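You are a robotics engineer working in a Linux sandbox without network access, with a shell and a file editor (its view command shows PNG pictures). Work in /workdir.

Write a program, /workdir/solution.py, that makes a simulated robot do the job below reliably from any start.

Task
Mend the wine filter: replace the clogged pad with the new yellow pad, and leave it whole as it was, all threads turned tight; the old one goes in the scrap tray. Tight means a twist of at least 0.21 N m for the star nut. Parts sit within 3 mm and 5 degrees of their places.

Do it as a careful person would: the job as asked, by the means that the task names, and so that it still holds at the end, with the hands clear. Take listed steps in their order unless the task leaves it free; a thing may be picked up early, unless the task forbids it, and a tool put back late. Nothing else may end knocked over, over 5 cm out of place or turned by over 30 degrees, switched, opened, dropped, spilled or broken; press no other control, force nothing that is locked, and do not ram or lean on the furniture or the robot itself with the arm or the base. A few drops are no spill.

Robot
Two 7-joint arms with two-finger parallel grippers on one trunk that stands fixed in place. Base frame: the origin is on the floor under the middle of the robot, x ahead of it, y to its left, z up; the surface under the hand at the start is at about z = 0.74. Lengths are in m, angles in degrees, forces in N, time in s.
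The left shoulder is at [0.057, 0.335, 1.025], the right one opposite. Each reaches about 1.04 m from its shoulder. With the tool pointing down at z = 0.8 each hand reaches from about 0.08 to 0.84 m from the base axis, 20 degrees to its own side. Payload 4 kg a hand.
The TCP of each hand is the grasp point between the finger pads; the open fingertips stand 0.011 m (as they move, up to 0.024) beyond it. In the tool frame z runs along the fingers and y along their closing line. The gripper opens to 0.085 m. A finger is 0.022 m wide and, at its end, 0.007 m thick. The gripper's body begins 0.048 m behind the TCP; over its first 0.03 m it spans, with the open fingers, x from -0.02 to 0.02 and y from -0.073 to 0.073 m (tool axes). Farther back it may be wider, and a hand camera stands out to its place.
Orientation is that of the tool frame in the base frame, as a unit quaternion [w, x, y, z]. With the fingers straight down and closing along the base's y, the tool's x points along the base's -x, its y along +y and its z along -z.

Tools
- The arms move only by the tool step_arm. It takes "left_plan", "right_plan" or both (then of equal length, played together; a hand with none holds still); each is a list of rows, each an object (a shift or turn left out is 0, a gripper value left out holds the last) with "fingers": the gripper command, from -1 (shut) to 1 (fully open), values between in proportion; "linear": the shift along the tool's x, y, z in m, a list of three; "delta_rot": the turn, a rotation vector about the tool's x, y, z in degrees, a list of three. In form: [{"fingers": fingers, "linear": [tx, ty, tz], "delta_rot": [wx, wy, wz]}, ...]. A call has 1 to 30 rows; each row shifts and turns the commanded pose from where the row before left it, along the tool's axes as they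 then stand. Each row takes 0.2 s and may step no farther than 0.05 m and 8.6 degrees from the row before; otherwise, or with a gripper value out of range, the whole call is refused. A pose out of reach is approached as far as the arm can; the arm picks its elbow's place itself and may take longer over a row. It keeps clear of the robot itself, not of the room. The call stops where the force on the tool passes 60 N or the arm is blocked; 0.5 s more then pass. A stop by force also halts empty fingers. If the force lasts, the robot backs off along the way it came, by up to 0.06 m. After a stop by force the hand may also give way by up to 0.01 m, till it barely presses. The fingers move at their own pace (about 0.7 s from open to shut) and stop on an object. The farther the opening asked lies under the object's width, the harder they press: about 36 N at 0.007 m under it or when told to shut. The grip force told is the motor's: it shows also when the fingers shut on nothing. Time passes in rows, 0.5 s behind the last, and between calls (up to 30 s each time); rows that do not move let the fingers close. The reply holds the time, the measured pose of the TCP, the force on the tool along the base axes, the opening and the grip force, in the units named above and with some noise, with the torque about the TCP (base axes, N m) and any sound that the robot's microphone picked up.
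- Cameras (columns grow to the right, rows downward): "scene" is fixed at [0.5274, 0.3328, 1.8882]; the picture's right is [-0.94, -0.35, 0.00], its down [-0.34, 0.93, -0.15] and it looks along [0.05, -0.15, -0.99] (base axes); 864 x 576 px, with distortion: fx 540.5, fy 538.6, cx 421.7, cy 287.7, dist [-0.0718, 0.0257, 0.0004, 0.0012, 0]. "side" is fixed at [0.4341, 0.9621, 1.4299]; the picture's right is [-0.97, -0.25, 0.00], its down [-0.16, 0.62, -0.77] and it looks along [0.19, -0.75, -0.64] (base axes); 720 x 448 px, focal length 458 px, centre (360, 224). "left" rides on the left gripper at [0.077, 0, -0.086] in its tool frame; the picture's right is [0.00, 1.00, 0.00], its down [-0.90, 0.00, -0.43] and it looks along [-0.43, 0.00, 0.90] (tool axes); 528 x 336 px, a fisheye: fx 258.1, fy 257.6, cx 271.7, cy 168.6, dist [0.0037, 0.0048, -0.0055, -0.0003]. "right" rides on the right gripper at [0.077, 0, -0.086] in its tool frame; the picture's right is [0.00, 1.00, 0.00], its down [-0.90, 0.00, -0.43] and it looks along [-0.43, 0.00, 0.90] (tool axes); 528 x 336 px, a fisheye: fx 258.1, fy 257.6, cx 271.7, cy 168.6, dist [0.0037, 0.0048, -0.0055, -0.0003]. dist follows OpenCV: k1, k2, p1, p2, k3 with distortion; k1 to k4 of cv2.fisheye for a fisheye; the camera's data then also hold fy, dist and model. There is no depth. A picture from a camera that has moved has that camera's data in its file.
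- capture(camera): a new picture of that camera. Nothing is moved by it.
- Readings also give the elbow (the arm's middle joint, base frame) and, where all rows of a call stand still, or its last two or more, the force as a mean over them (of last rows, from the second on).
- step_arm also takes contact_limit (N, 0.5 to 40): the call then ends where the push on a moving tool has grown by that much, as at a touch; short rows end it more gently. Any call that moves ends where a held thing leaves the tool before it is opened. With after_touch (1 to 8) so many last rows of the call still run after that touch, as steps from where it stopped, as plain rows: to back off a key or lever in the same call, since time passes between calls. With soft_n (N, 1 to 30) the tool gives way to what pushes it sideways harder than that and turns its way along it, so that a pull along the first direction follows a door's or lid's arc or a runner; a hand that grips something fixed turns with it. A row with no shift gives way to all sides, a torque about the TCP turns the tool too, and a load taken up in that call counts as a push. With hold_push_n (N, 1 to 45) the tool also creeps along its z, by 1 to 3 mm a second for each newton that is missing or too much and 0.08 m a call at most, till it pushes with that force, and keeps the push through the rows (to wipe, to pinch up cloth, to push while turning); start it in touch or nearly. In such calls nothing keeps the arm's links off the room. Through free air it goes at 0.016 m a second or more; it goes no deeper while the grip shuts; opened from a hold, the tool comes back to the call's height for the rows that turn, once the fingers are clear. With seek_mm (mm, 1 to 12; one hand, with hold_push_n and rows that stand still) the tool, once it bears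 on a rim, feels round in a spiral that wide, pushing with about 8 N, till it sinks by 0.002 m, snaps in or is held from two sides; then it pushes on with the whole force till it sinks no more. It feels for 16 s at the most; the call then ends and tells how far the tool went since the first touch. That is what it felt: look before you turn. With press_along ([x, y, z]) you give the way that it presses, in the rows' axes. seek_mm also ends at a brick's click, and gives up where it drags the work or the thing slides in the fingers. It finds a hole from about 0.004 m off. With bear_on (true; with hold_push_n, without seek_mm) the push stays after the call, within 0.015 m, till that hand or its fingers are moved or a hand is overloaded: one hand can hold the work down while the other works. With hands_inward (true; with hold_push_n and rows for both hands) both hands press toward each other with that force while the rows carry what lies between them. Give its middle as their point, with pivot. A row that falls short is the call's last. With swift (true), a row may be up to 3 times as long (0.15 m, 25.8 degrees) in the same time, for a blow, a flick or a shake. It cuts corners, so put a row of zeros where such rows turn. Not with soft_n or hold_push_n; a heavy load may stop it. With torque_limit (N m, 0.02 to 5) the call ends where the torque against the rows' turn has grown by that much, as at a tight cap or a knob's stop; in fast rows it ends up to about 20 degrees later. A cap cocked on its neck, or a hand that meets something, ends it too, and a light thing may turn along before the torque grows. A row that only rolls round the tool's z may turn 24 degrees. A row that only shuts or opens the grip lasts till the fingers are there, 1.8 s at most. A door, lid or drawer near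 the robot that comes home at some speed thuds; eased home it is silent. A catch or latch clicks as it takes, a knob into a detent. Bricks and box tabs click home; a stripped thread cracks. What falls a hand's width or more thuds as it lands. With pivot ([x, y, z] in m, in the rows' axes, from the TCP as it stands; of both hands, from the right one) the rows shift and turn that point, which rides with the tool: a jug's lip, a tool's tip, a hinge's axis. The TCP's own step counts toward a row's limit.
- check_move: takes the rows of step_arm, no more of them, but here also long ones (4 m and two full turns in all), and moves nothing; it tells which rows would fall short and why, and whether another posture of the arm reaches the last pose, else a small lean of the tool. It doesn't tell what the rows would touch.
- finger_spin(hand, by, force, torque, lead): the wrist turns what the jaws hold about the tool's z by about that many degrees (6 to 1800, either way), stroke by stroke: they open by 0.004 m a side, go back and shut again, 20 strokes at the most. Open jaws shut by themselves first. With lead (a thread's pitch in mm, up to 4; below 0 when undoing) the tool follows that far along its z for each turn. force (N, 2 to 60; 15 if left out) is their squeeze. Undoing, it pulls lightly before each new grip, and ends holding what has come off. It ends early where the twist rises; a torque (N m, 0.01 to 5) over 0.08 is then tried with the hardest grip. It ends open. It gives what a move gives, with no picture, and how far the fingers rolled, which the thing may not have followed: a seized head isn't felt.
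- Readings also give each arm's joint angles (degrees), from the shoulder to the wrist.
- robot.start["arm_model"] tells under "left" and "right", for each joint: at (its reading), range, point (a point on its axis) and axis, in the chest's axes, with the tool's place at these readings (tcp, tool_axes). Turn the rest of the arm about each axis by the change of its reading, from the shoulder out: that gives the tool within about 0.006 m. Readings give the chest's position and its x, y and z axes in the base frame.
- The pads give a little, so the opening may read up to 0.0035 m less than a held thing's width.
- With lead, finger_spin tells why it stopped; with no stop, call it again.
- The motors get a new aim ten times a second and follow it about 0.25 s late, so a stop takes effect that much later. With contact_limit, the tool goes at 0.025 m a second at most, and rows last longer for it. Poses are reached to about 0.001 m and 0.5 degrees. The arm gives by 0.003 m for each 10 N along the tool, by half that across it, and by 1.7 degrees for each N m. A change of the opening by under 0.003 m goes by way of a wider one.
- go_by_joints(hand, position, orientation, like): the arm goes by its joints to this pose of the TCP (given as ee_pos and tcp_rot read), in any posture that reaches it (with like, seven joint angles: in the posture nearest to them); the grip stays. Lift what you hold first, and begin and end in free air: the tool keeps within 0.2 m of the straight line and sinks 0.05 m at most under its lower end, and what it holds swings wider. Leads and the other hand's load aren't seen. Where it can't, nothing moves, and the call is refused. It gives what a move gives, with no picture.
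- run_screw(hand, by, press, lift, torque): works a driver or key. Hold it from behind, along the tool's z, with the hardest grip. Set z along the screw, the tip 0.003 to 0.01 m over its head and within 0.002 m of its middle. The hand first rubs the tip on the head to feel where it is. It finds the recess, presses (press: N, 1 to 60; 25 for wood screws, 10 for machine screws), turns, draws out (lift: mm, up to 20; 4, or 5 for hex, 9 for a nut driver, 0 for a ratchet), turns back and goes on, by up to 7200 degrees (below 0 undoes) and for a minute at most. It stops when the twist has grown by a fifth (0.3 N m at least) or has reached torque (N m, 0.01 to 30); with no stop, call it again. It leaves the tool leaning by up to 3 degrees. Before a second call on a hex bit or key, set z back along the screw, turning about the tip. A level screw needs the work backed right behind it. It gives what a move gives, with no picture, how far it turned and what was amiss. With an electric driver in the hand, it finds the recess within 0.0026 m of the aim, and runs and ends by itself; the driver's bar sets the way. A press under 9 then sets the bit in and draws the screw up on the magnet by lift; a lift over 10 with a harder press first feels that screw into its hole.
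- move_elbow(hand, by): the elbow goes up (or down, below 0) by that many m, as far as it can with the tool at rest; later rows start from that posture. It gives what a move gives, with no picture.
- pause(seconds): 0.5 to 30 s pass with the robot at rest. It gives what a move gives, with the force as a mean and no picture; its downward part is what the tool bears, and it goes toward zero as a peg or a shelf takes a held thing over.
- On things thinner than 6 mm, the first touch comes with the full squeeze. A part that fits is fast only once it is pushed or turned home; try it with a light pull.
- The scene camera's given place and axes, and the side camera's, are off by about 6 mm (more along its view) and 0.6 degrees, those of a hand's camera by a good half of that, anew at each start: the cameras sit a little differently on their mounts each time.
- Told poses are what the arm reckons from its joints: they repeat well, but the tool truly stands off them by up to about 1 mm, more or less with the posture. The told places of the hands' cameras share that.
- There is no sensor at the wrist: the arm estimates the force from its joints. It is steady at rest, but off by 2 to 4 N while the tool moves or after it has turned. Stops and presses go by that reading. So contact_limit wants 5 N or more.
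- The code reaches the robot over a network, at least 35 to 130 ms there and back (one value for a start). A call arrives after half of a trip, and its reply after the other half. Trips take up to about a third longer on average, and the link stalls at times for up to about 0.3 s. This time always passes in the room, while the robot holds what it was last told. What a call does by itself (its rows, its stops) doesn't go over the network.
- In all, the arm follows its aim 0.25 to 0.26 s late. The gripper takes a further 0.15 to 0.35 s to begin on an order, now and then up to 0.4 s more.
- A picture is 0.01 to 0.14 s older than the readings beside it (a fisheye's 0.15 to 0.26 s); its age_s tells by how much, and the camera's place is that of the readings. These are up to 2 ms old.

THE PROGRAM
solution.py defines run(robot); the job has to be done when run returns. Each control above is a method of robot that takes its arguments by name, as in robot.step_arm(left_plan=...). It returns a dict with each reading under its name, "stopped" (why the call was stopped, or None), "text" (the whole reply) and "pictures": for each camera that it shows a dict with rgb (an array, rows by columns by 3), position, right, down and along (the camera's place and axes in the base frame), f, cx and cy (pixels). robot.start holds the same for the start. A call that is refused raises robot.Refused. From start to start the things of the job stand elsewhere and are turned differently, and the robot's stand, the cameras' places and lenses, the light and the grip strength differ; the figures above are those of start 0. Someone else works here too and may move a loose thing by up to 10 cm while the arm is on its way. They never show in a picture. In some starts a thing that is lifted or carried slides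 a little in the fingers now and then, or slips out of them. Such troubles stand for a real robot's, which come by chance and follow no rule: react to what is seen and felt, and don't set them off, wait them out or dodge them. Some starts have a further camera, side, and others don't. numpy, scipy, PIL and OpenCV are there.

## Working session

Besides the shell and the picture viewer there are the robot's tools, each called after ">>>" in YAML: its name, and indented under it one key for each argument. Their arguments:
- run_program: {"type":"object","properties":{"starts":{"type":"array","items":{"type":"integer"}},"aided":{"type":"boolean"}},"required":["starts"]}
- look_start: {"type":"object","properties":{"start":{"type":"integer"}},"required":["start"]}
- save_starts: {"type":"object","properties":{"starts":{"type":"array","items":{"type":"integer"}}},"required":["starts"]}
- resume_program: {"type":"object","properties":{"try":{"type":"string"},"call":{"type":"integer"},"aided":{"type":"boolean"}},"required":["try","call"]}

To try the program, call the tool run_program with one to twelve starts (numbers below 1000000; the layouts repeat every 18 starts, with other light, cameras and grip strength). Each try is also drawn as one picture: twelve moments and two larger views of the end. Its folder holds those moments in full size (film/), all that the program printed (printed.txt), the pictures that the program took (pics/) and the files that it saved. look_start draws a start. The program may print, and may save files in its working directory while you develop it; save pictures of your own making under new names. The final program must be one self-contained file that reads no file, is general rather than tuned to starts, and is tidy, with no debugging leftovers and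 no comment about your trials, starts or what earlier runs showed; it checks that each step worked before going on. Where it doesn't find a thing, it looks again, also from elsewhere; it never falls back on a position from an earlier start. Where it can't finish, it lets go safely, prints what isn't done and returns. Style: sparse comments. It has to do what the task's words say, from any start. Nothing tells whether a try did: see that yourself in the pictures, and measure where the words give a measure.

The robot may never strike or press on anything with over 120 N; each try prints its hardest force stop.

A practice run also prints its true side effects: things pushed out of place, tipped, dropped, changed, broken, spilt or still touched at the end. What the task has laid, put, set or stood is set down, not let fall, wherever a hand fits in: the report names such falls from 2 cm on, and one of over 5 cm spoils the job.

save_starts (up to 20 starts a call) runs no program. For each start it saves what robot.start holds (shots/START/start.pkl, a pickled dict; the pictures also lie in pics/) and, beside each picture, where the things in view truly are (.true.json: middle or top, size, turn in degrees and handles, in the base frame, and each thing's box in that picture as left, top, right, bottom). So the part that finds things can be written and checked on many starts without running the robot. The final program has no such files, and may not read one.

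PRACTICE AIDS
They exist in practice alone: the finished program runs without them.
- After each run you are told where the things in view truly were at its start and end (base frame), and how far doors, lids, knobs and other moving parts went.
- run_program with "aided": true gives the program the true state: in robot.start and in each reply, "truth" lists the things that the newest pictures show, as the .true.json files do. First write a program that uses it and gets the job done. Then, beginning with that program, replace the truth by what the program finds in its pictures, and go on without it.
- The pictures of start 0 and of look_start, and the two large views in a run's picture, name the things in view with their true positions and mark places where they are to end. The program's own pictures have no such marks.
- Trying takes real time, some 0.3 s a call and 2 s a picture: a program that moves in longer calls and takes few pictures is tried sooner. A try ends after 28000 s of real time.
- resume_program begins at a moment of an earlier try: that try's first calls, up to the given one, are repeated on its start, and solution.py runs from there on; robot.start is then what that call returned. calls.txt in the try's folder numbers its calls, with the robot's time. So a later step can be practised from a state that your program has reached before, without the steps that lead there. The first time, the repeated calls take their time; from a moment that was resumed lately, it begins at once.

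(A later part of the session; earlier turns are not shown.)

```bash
        for change in (np.eye(4), shift(z=0.005), turn(y=6), turn(y=-6), turn(y=14), turn(y=-14), turn(y=25), turn(y=-25)):
            spread = [0.0006, 0.0006, 0.003, 1, 1, 1] if part.small else [0.005, 0.005, 0.004, 3, 3, 3]
            fits.append(Fit(part, view, view.tool @ change @ self.in_hand, spread))
            if fits[-1].share > 0.85:
                break
        fit = max(fits, key=lambda f: f.count)
        if fit.good:
            self.in_hand = np.linalg.inv(view.tool) @ fit.pose

    def fit(self, shape, view, guess, spread, **options):
        if shape is BASE:
            view = view.without([(part, self.on_filter(part, guess)) for part in self.stack])
        return Fit(shape, view, guess, spread, **options)

    def postures(self, shape, view, guess):
        """Fits of the ways in which a thing may have come to lie at about this place."""
        lying = LYING if self.mount.any() else LEVEL
        if shape.small:
            spot = levelled(guess, self.support(guess, NUTS))
            ways = [turn(z=yaw) @ rest for rest, period in ((Nut.UPRIGHT, 60), (Nut.UPSIDE_DOWN, 60), (Nut.ON_SIDE, 360))
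                    for yaw in range(0, period, 30)]
            return [Fit(shape, view, spot @ way, lying) for way in ways]
        if not isinstance(shape, Part):
            first = self.fit(shape, view, guess, lying, reaches=(14, 8, 5))
            return [self.fit(shape, view, first.pose, lying)]
        fits = [Fit(shape, view, guess, LOOSE, reaches=(12, 8, 5, 3, 2))]
        for x, y in ((0, 15), (0, -15), (15, 0), (-15, 0)) * int(fits[0].share < 0.8):
            fits.append(Fit(shape, view, guess @ turn(x, y), LOOSE, reaches=(12, 8, 5, 3, 2)))
        return fits

    def spot(self, shape, view, near=None):
        """The pose of a thing in a view, or None. It is sought where it last was, then all round."""
        fits = []
        if near is not None:
            loose = not shape.small and tilt_of(near) > 1
            fits.append(self.fit(shape, view, near, LOOSE if loose else LYING if self.mount.any() else LEVEL))
            if fits[0].good and (fits[0].share > 0.8 or shape in self.stack) and shape is not self.lost:
                return fits[0].pose
            if shape in self.stack:
                return None
        height = view.pose[2, 3] - TABLE
        centre = place(view.pose, [0, 0, 0.9 * height])
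        levels = (RAIL_TOP, 0, 0.05) if isinstance(shape, Part) and not shape.small else (0,)
        guesses = [guess for z in levels for guess in search(shape, view, shift(*centre[:2], TABLE + z), 0.1 + height,
                                                             count=6 if shape.small else 2)]
        guesses += [shift(*place(near, [0, 0, 0.013])[:2])] if shape.small and near is not None else []
        for guess in guesses:
            if self.plausible(shape, guess):
                fits += self.postures(shape, view, guess)
        fits = [f for f in fits if f.good and f.visible > 0.3 and self.plausible(shape, f.pose)]
        if not fits:
            return None
        pose = max(fits, key=lambda f: f.share ** 2 * f.visible + 0.02 * (tilt_of(f.pose) < 5)).pose
        return self.rested(shape, view, pose) if isinstance(shape, Part) and not shape.small else pose

    def plausible(self, shape, pose):
        """On the table, and not another thing that looks alike."""
        alike = NUTS + [HEAD] if shape.small else [HEAD, WHITE] if shape in (HEAD, WHITE) else []
        others = [other for thing, other in self.things([shape]) if thing in alike and (shape.small or thing not in self.stack)]
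        return (np.all((WORK_AREA[0] < pose[:2, 3]) & (pose[:2, 3] < WORK_AREA[1]))
                and all(gap(pose, other) > 0.022 for other in others))

    def rested(self, shape, view, pose):
        """The pose put on the surface that bears the part, where it lies flat."""
        if tilt_of(pose) < 4:
            heights = TABLE + np.array([0, TRAY_FLOOR, BOARD.top, RAIL_TOP])
            height = heights[np.abs(heights - pose[2, 3]).argmin()]
            fit = Fit(shape, view, levelled(pose, height))
            if abs(height - pose[2, 3]) < 0.006 and fit.good:
                return fit.pose
        return pose

    def survey(self, shape):
        last = self.where.pop(shape, shift(0.58, 0.15))
        nearby = [(np.clip(last[0, 3], 0.4, 0.68), last[1, 3], np.clip(heading_of(self.hand.aim), 60, 240))]
        for x, y, heading in nearby + sorted(STATIONS, key=lambda s: gap(shift(*s[:2]), last)):
            self.travel(tool_at(x, y, 0.99, heading))
            pose = self.spot(shape, self.look())
            if pose is not None:
                self.where[shape] = pose
                return
        raise Trouble(f"the {shape.name} cannot be found")

    def locate(self, shape, stand):
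        """Look at a thing from the tool pose `stand(its pose)`, until it is seen where it is expected."""
        if shape is self.lost:
            self.survey(shape)
        for _ in range(6):
            if shape not in self.where:
                self.survey(shape)
            expected = self.where[shape]
            self.travel(stand(expected))
            pose = self.spot(shape, self.look(), expected)
            if pose is None:
                self.survey(shape)
                continue
            self.where[shape] = nearest_twin(pose, expected) if not shape.small else pose
            if gap(pose, expected) < 0.015:
                self.lost = None if shape is self.lost else self.lost
                return self.where[shape]
        raise Trouble(f"the {shape.name} cannot be made out")

    def over_filter(self, base):
        return self.facing(levelled(base, TABLE), DOWN, heading=heading_of(self.hand.aim)) @ shift(z=0.21) @ DOWN

    # -------- moving

    def travel(self, target, **options):
        """Go to a tool pose over the top of what is on the table."""
        hand = self.hand
        while stretch(target) > REACH:
            inward = SHOULDER[:2] - target[:2, 3]
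            target = shift(*(0.004 * inward / np.linalg.norm(inward))) @ target
        points = hand_points(hand.opening)
        if self.held:
            points = np.r_[points, place(self.in_hand, np.r_[self.held.rim(0)[::3], [[0, 0, 0]]])]

        def clear(waypoints):
            pose = hand.aim
            for step in hand.route(waypoints, pace=0.015):
                pose = pose @ nudge(step)
                if self.clearance(place(pose, points)) < min(0.01, *margins):
                    return False
            return True

        margins = [self.clearance(place(pose, points)) - 0.002 for pose in (hand.aim, target)]
        near = gap(hand.aim, target) < 0.05 and np.abs(between(hand.aim, target)[3:]).max() < 35
        for floor in ([0] if near else []) + list(TABLE + np.arange(0.09, 0.18, 0.012)):
            lifts = [floor - place(pose, points)[:, 2].min() for pose in (hand.aim, target)]
            waypoints = [raised(pose, lift) for pose, lift in zip((hand.aim, target), lifts) if lift > 0.002] + [target]
            if clear(waypoints):
                break
        for _ in range(2):
            if hand.move(*waypoints, **options):
                break
            self.check_grip()
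            waypoints = waypoints[-2:]
        self.check_grip()

    def take(self, part, pose, tool):
        """Close the fingers on a part at this tool pose and lift it clear. False if that has failed."""
        hand = self.hand
        opening = part.width + (0.018 if part.small else 0.014)
        above = tool @ shift(z=-0.045 if part is HEAD else -0.03)
        self.travel(above, opening=opening)
        if hand.settle(above) and hand.lower(tool) < 0.006:
            if hand.stopped:
                hand.move(raised(hand.aim, 0.0015))
            hand.grip(0)
            if -0.004 < hand.opening - part.width < 0.0075:
                self.held, self.in_hand = part, np.linalg.inv(hand.pose) @ pose
                self.stack.discard(part)
                lift = 0.025
                if gap(pose, self.where.get(BASE, pose)) < part.radius + STUD_X:
                    lift = max(lift, TABLE + STUD_TOP + 0.012 - place(pose, part.rim(0))[:, 2].min())
                hand.move(raised(hand.aim, lift), pace=0.008)
                self.look()
                return True
            hand.grip(opening)
        hand.move(above)
        return False

    def pick(self, part, side=None):
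        def grasped(pose):
            if side is not None:
                return nearest_twin(pose, side)
            return self.facing(pose, part.hold, part.period, part=part)

        def stand(pose):
            if part.small:
                spot = shift(*place(pose, [0, 0, 0.013])) @ turn(z=yaw_of(pose)) @ shift(z=-0.013)
                return raised(self.facing(spot, part.hold, 60, part=part) @ part.hold, 0.06)
            return raised(grasped(pose) @ part.hold, 0.085) @ shift(x=0.025)

        for _ in range(5):
            if part in self.stack:
                self.travel(stand(self.on_filter(part, self.where[BASE])))
                pose = self.spot(part, self.look(), self.on_filter(part, self.where[BASE]))
                if pose is None:
                    self.locate(BASE, self.over_filter)
                    continue
            else:
                pose = self.locate(part, stand)
            if part.small and tilt_of(pose) > 45:
                self.turn_over(part, pose)
                continue
            pose = grasped(pose)
            if self.take(part, pose, pose @ part.hold):
                return
            side = None
        raise Trouble(f"the {part.name} cannot be picked up")

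    def release(self):
        part = self.held
        self.where[part] = self.hand.pose @ self.in_hand
        self.hand.grip(self.hand.opening + 0.013)
        self.held = None
        self.hand.slide(-0.045)

    def set_down(self, goal):
        """Lay the held part at a pose."""
        part = self.held
        self.travel(raised(goal, 0.03) @ np.linalg.inv(self.in_hand))
        self.look()
        tool = goal @ np.linalg.inv(self.in_hand)
        self.hand.move(raised(tool, 0.014))
        left = self.hand.lower(raised(tool, -0.003))
        self.check_grip()
        if left > 0.012:
            self.lost = part
        self.release()
        self.where[part] = shift(*(self.where[part] - goal)[:2, 3]) @ goal

    def turn_over(self, nut, pose):
        """Give a toppled nut a quarter turn: take it with the hand leaning one way, leave it leaning the other."""
        def grasp(pose, heading, lean):
            knob = place(pose, [0, 0, Nut.KNOB_MIDDLE])
            depth = min(0.013, knob[2] - self.support(pose, NUTS) - 0.0015) * np.sqrt(0.5)
            corner = shift(np.sign(lean) * (0.011 - depth), 0, depth - fingertip(0.03))
            return tool_at(*knob, heading) @ turn(y=lean) @ corner

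        def roomy(tool):
            wrist = place(tool, [0, 0, -HAND_LENGTH])
            return (stretch(tool) < REACH - 0.02 and wrist[0] > 0.24 and 20 < heading_of(tool) < 280
                    and min(self.clearance(place(tool @ shift(z=z), hand_points(0.046)), [nut]) for z in (0, -0.04)) > 0.004)

        def turns(pose):
            """Grasps of the nut, each with the pose that the quarter turn leaves it in."""
            if tilt_of(pose) > 135:
                options = [(yaw_of(pose) + k, lean) for k in range(0, 360, 60) for lean in (45, -45)]
            else:
                yaw = np.degrees(np.arctan2(pose[1, 2], pose[0, 2]))
                options = [(yaw, -45), (yaw + 180, 45)]
            for heading, lean in options:
                tool = grasp(pose, heading, lean)
                knob = tool_at(*place(pose, [0, 0, Nut.KNOB_MIDDLE]), heading)
                turned = knob @ turn(y=-2 * lean) @ np.linalg.inv(knob) @ pose
                height = TABLE + (0.0145 if tilt_of(pose) > 135 else 0)
                yield tool, raised(turned, height - turned[2, 3])

        def landing(tool, pose, turned):
            spots = [shift(*turned[:2, 3])] * int(self.support(turned, NUTS) == TABLE)
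            for spot in spots + list(itertools.islice(self.free_spots(nut, shift(*pose[:2, 3])), 0, 600, 12)):
                for yaw in (0, 45, -45, 90, -90, 135, -135, 180):
                    goal = spot @ turn(z=yaw) @ shift(*-turned[:2, 3]) @ turned
                    if roomy(goal @ np.linalg.inv(pose) @ tool):
                        return goal

        for tool, turned in turns(pose):
            goal = landing(tool, pose, turned) if roomy(tool) else None
            if goal is not None:
                if self.take(nut, pose, tool):
                    self.set_down(goal)
                return
        # No room for the leaning hand: carry the nut, as it lies, to where there is.
        middle = place(pose, [0, 0, Nut.KNOB_MIDDLE])
        yaw = yaw_of(pose) if tilt_of(pose) > 135 else np.degrees(np.arctan2(pose[1, 2], pose[0, 2]))
        spot = flat(*middle[:2], self.support(pose, NUTS), yaw)
        hold = shift(z=max(0.025, middle[2] - spot[2, 3] + 0.016)) @ DOWN
        spot = self.facing(spot, hold, 60 if tilt_of(pose) > 135 else 180, part=nut)
        for free in itertools.islice(self.free_spots(nut, shift(*middle[:2])), 0, None, 8):
            for yaw in range(30, 280, 30):
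                goal = free @ turn(z=yaw) @ np.linalg.inv(spot) @ pose
                if any(roomy(tool) and roomy(turned @ np.linalg.inv(goal) @ tool) for tool, turned in turns(goal)):
                    if self.take(nut, pose, spot @ hold):
                        self.set_down(goal)
                    return
        raise Trouble(f"there is no room to stand the {nut.name} up")

    def put_aside(self, part, goal, side=None):
        """Take a part, if it is not yet held, and lay it at the pose that `goal()` gives."""
        if self.held is not part:
            self.pick(part, None if part is self.lost else side)
        self.set_down(goal())

    def park(self, part):
        def goal():
            here = self.hand.aim @ self.in_hand
            for yaw in (0, 180) if part is HEAD else (yaw_of(here),) if part.small else (90,):
                wish = flat(here[0, 3] - 0.03, here[1, 3], TABLE, yaw)
                if part is HEAD:
                    wish = wish @ turn(z=90)
                for spot in self.free_spots(part, wish):
                    spot = self.facing(spot, part.hold, part.period, part=part)
                    tool = spot @ part.hold
                    if stretch(tool) < REACH - 0.02 and self.clearance(place(tool, hand_points(0.06)), [part]) > 0.012:
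                        return spot
            raise Trouble(f"there is no room for the {part.name}")

        self.put_aside(part, goal)


# ---------------------------------------------------------------- the job

STROKE = 300
TIGHT = 0.35


class Job(Bench):
    lost = None

    def get_ready(self):
        right = Hand(self.robot, "right", self.robot.start)
        right.move(tool_at(0.36, -0.52, 1.08, 0))
        self.hand.rest()
        self.take_stock([BASE])
        for _ in range(3):
            base = self.facing(levelled(self.locate(BASE, self.over_filter), TABLE), DOWN, heading=90)
            views = []
            for angle, height, x, y in ((0, 0.19, -0.03, 0.02), (-70, 0.175, -0.04, 0), (90, 0.175, -0.04, -0.02),
                                        (170, 0.19, -0.03, 0)):
                self.travel(base @ flat(0, 0, height, angle) @ DOWN @ shift(x, y))
                views.append(self.look())
            fits = [self.fit(BASE, view, base, LEVEL) for view in views]
            if all(fit.share > 0.6 for fit in fits):
                mount, base, scatter = calibrate(views, [fit.pose for fit in fits])
                if scatter < 0.4:
                    self.mount, self.where[BASE] = mount, base
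                    self.first_view.remount(mount)
                    self.take_stock([BOARD, YELLOW, TRAY])
                    return
        raise Trouble("the filter cannot be measured")

    def take_stock(self, shapes):
        for shape in shapes:
            pose = self.spot(shape, self.first_view)
            if pose is not None:
                self.where[shape] = pose

    def over_stud(self, nut, base, height, heading):
        return tool_at(*self.on_filter(nut, base)[:2, 3], TABLE + height, heading)

    def unscrew(self, nut):
        hand = self.hand
        base = self.locate(BASE, self.over_filter)
        level = nut.seat + nut.hold[2, 3]
        heading = (yaw_of(base) + 10) % 60 + 50
        self.travel(self.over_stud(nut, base, level + 0.04, heading), opening=0.045)
        heading -= 60 * ((170 - hand.wrist) // 70)
        hand.roll(heading_of(hand.aim) - heading)
        hand.settle(self.over_stud(nut, base, level + 0.03, heading))
        if hand.lower(self.over_stud(nut, base, level, heading)) > 0.004:
            raise Trouble(f"the fingers do not get round the {nut.name}")
        hand.settle(self.over_stud(nut, base, level, heading))
        for stroke in range(12):
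            hand.grip(0.02)
            hand.roll(-STROKE, -PITCH * STROKE / 360 * (stroke < 8))
            if stroke >= 7:
                height = hand.pose[2, 3]
                hand.play([[0, 0, -0.002, 0, 0, 0]] * 2 + [np.zeros(6)])
                if hand.pose[2, 3] - height > 0.0025:
                    break
                hand.slide(0.004)
            hand.grip(0.041)
            hand.roll(STROKE)
        else:
            raise Trouble(f"the {nut.name} does not come off")
        self.held, self.in_hand = nut, np.linalg.inv(nut.hold)
        self.stack.discard(nut)
        hand.slide(-0.012, pace=0.006)
        self.look()

    def take_nut_off(self, nut):
        if nut in self.stack:
            self.unscrew(nut)
        self.park(nut)

    def park_white_pad(self):
        def stand(board):
            return self.facing(board, DOWN, heading=90) @ shift(0.03, 0, 0.22) @ DOWN

        if WHITE not in self.stack:
            return self.park(WHITE)
        board = self.locate(BOARD, stand)
        rails = max((board @ shift(0, side * 0.06, RAIL_TOP) for side in (1, -1)),
                    key=lambda pose: gap(pose, self.where.get(YELLOW, shift())))
        rails = self.facing(rails, WHITE.hold)
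        if stretch(rails @ WHITE.hold) > REACH:
            return self.park(WHITE)
        self.put_aside(WHITE, lambda: rails, side=rails)

    def scrap_clogged_pad(self):
        def stand(tray):
            return self.facing(tray, CLOGGED.hold) @ shift(0.06, 0, 0.13 if self.held else 0.2) @ DOWN

        def goal():
            tray = self.facing(self.locate(TRAY, stand), CLOGGED.hold)
            spots = [tray @ shift(x, y, TRAY_FLOOR) for x in (0, 0.008) for y in (0, -0.01, 0.01)]
            return min(spots, key=lambda spot: max(REACH - 0.01, stretch(spot @ CLOGGED.hold)))

        if TRAY not in self.where:
            self.locate(TRAY, stand)
        self.put_aside(CLOGGED, goal)

    def fit_on_studs(self, part):
        hand = self.hand

        def tool_for(base, height):
            pose = self.facing(base, part.hold, heading=heading_of(hand.aim))
            return pose @ shift(z=height) @ np.linalg.inv(self.in_hand)

        for _ in range(6):
            if self.held is not part:
                self.pick(part)
            base = self.locate(BASE, lambda base: tool_for(base, STUD_TOP + 0.015) @ shift(x=0.035))
            hand.move(tool_for(base, STUD_TOP + 0.012))
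            hand.settle(tool_for(base, STUD_TOP + 0.004))
            hand.move(raised(hand.aim, -0.013), pace=0.003, contact_limit=7)
            self.look()
            pose = hand.pose @ self.in_hand
            if place(pose, [[STUD_X, 0, 0], [-STUD_X, 0, 0]])[:, 2].max() > TABLE + STUD_TOP - 0.004:
                hand.slide(-0.025, pace=0.008)
                continue
            hand.lower(raised(hand.aim, TABLE + part.seat - 0.002 - pose[2, 3]))
            self.release()
            if self.seated(part):
                return
        raise Trouble(f"the {part.name} does not go onto the studs")

    def seated(self, part):
        self.travel(raised(self.hand.aim, 0.04) @ shift(x=0.025))
        view = self.look()
        self.stack.add(part)
        base = self.fit(BASE, view, self.where[BASE], LYING)
        if base.good:
            self.where[BASE] = base.pose
        seat = self.on_filter(part, self.where[BASE])
        fit = Fit(part, view, seat, LOOSE)
        error = np.abs(between(seat, fit.pose))
        if fit.good and error[:2].max() < 0.004 and error[2] < 0.005 and error[3:].max() < 3:
            return True
        self.stack.discard(part)
        self.lost = part
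        return False

    def screw_on(self, nut):
        hand = self.hand
        self.locate(BASE, self.over_filter)
        self.pick(nut)
        base = self.where[BASE]
        level = nut.seat + nut.hold[2, 3]
        self.travel(self.over_stud(nut, base, level + 0.022, 250))
        hand.roll(-160 - hand.wrist)
        self.look()
        heading = heading_of(hand.aim)
        offset = np.linalg.inv(shift(*self.in_hand[:2, 3]))
        hand.settle(self.over_stud(nut, base, level + 0.016, heading) @ offset)
        hand.lower(self.over_stud(nut, base, level + 0.005, heading) @ offset, pace=0.002)
        self.held = None
        self.stack.add(nut)
        for stroke in range(7):
            hand.roll(STROKE, PITCH * STROKE / 360)
            hand.rest()
            hand.grip(0.041)
            self.look()
            hand.roll(-STROKE)
            hand.grip(0.02)
        for _ in range(2):
            hand.note(self.robot.finger_spin(hand="left", by=540, force=15, torque=TIGHT, lead=PITCH * 1000))
            hand.aim = hand.pose
            self.look()
            if "twist" in hand.text:
                break
        hand.grip(0.045)
        hand.slide(-0.06)

    def steps(self):
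        return [
            ("measure the filter", self.get_ready),
            ("take off the first nut", lambda: self.take_nut_off(NUTS[0])),
            ("take off the second nut", lambda: self.take_nut_off(NUTS[1])),
            ("take off the head", lambda: self.park(HEAD)),
            ("take off the white pad", self.park_white_pad),
            ("take off the red plate", lambda: self.park(PLATE)),
            ("put the clogged pad in the scrap tray", self.scrap_clogged_pad),
            ("fit the yellow pad", lambda: self.fit_on_studs(YELLOW)),
            ("fit the red plate", lambda: self.fit_on_studs(PLATE)),
            ("fit the white pad", lambda: self.fit_on_studs(WHITE)),
            ("fit the head", lambda: self.fit_on_studs(HEAD)),
            ("tighten the first nut", lambda: self.screw_on(NUTS[0])),
            ("tighten the second nut", lambda: self.screw_on(NUTS[1])),
        ]

    def carry_out(self, step):
        for _ in range(6):
            try:
                return step()
            except Slipped:
                print(f"The {self.lost.name} has slipped out of the fingers.")
        raise Trouble(f"the {self.lost.name} keeps slipping")


def run(robot):
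    job = Job(robot)
    steps = job.steps()
    for index, (_, step) in enumerate(steps):
        try:
            job.carry_out(step)
        except (Trouble, robot.Refused) as trouble:
            print(f"Stopped: {trouble}. Not done: {'; '.join(name for name, _ in steps[index:])}.")
            return
    print("The filter is mended.")
E
sed -i 's/^import copy$/import copy\nimport itertools/' dev/vis.py
sed -i 's/try: step()/try: job.carry_out(step)/; s/f = Fit(shape, view, p, reaches=(2, 2))/f = self.fit(shape, view, p, LYING, reaches=(2, 2))/; s/held=j.held and j.held.name,/held=j.held and j.held.name, lost=j.lost and j.lost.name,/; s/job.held = ALL.get(st\[.held.\])/job.held = ALL.get(st["held"]); job.lost = ALL.get(st.get("lost"))/' dev/harness.py
python3 dev/build.py dev 11; cat > dev/t10.py <<'E'
from tv import *
exec(open('dev/task.py').read())
class R: pass
for s in range(18):
    r=R(); r.start=pickle.load(open(f'shots/{s}/start.pkl','rb')); j=Job(r); t0=time.time()
    j.take_stock([BASE]); j.mount=np.full(6,1e-9)
    j.take_stock([BOARD,YELLOW,TRAY])
    out=[]
    if BASE in j.where:
      def park(part,wish):
        for spot in j.free_spots(part,wish):
            spot=j.facing(spot,part.hold,part.period,part=part); tool=spot@part.hold
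            if stretch(tool)<REACH-0.02 and j.clearance(place(tool,hand_points(0.06)),[part])>0.012: return spot
      for p in NUTS+[HEAD,PLATE]:
        h=j.on_filter(p,j.where[BASE]); j.stack.discard(p); sp=park(p,flat(h[0,3]-.03,h[1,3],TABLE,90)); j.where[p]=sp; out.append(np.r_[sp[:2,3],heading_of(sp@p.hold)])
    print(s,{k.name[:6]:v[:2,3] for k,v in j.where.items() if k in (BASE,TRAY,BOARD,YELLOW)},*out,'%.1f'%(time.time()-t0))
E
python3 dev/t10.py | sed 's/array//g'
```

```text
0 {'filter': ([0.73, 0.19]), 'pad bo': ([0.66, 0.49]), 'yellow': ([0.58, 0.49]), 'scrap ': ([ 0.63, -0.16])} [ 0.6   0.31 90.  ] [ 0.64  0.03 90.  ] [  0.51   0.15 180.  ] [ 0.43  0.37 90.  ] 4.1
1 {'filter': ([0.67, 0.08]), 'pad bo': ([0.58, 0.37]), 'yellow': ([0.51, 0.38]), 'scrap ': ([ 0.57, -0.21])} [ 0.54  0.19 90.  ] [ 0.51  0.02 90.  ] [  0.38   0.08 180.  ] [ 0.41 -0.14 90.  ] 3.6
2 {'filter': ([0.54, 0.17]), 'pad bo': ([0.63, 0.48]), 'yellow': ([0.56, 0.49]), 'scrap ': ([ 0.57, -0.16])} [ 0.42  0.3  90.  ] [ 0.45  0.04 90.  ] [  0.4    0.46 180.  ] [ 0.37 -0.12 90.  ] 3.1
3 {'filter': ([0.71, 0.15]), 'pad bo': ([0.67, 0.45]), 'yellow': ([0.6 , 0.47])} [ 0.58  0.26 90.  ] [ 0.64 -0.01 90.  ] [  0.51   0.1  180.  ] [ 0.42  0.32 90.  ] 2.3
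4 {'filter': ([0.67, 0.15]), 'pad bo': ([0.65, 0.47]), 'yellow': ([0.58, 0.46]), 'scrap ': ([ 0.58, -0.16])} [ 0.57  0.27 90.  ] [ 0.53  0.03 90.  ] [  0.44   0.19 180.  ] [ 0.4  -0.03 90.  ] 2.4
5 {'filter': ([0.67, 0.17]), 'pad bo': ([0.68, 0.46]), 'yellow': ([0.6 , 0.46]), 'scrap ': ([ 0.62, -0.16])} [ 0.55  0.28 90.  ] [ 0.54  0.03 90.  ] [  0.42   0.19 180.  ] [ 0.41 -0.03 90.  ] 2.8
6 {'filter': ([0.69, 0.11]), 'pad bo': ([0.61, 0.41]), 'yellow': ([0.54, 0.39]), 'scrap ': ([ 0.56, -0.17])} [ 0.55  0.21 90.  ] [ 0.54  0.04 90.  ] [  0.41   0.11 180.  ] [ 0.38 -0.11 90.  ] 3.6
7 {'filter': ([0.6 , 0.11]), 'pad bo': ([0.62, 0.42]), 'yellow': ([0.55, 0.43]), 'scrap ': ([ 0.55, -0.19])} [ 0.5   0.24 90.  ] [ 0.46 -0.01 90.  ] [  0.37   0.15 180.  ] [ 0.37  0.37 90.  ] 3.6
8 {'filter': ([0.68, 0.1 ]), 'pad bo': ([0.6 , 0.38]), 'yellow': ([0.53, 0.38]), 'scrap ': ([ 0.57, -0.17])} [ 0.55  0.2  90.  ] [ 0.54  0.02 90.  ] [  0.41   0.1  180.  ] [ 0.4  -0.12 90.  ] 2.9
9 {'filter': ([0.7 , 0.16]), 'pad bo': ([0.67, 0.44]), 'yellow': ([0.59, 0.44]), 'scrap ': ([ 0.59, -0.13])} [ 0.57  0.23 90.  ] [ 0.53  0.13 90.  ] [  0.44   0.29 180.  ] [ 0.4   0.07 90.  ] 3.5
10 {'filter': ([0.72, 0.16]), 'pad bo': ([0.65, 0.46]), 'yellow': ([0.57, 0.48]), 'scrap ': ([ 0.58, -0.16])} [ 0.58  0.26 90.  ] [ 0.57  0.09 90.  ] [  0.44   0.16 180.  ] [ 0.39  0.38 90.  ] 2.8
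11 {'filter': ([0.69, 0.15]), 'pad bo': ([0.59, 0.47]), 'yellow': ([0.52, 0.47]), 'scrap ': ([ 0.53, -0.13])} [ 0.58  0.27 90.  ] [ 0.51  0.09 90.  ] [  0.38   0.15 180.  ] [ 0.37 -0.07 90.  ] 3.2
12 {'filter': ([0.63, 0.15]), 'pad bo': ([0.67, 0.49]), 'yellow': ([0.6 , 0.49]), 'scrap ': ([ 0.62, -0.15])} [ 0.56  0.31 90.  ] [ 0.52  0.04 90.  ] [  0.42   0.2  180.  ] [ 0.39 -0.02 90.  ] 3.2
13 {'filter': ([0.63, 0.2 ]), 'pad bo': ([0.66, 0.45]), 'yellow': ([0.59, 0.45]), 'scrap ': ([ 0.6 , -0.17])} [ 0.48  0.27 90.  ] [ 0.61  0.03 90.  ] [  0.45   0.11 180.  ] [ 0.35  0.33 90.  ] 2.2
14 {'filter': ([0.65, 0.17]), 'pad bo': ([0.64, 0.47]), 'yellow': ([0.57, 0.47]), 'scrap ': ([ 0.6 , -0.15])} [ 0.49  0.27 90.  ] [ 0.56  0.04 90.  ] [  0.41   0.11 180.  ] [ 0.36  0.33 90.  ] 2.2
15 {'filter': ([0.64, 0.21]), 'pad bo': ([0.67, 0.52]), 'yellow': ([0.6 , 0.52]), 'scrap ': ([ 0.62, -0.07])} [ 0.51  0.32 90.  ] [ 0.48  0.16 90.  ] [  0.38   0.32 180.  ] [ 0.45 -0.01 90.  ] 3.1
16 {'filter': ([0.62, 0.18]), 'pad bo': ([0.64, 0.47]), 'yellow': ([0.57, 0.47]), 'scrap ': ([ 0.62, -0.15])} [ 0.48  0.25 90.  ] [ 0.52  0.02 90.  ] [  0.39   0.09 180.  ] [ 0.35  0.31 90.  ] 3.2
17 {'filter': ([0.54, 0.13]), 'pad bo': ([0.61, 0.44]), 'yellow': ([0.54, 0.45]), 'scrap ': ([ 0.56, -0.2 ])} [ 0.41  0.22 90.  ] [ 0.47 -0.03 90.  ] [  0.34  -0.09 180.  ] [ 0.37  0.38 90.  ] 2.5
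```

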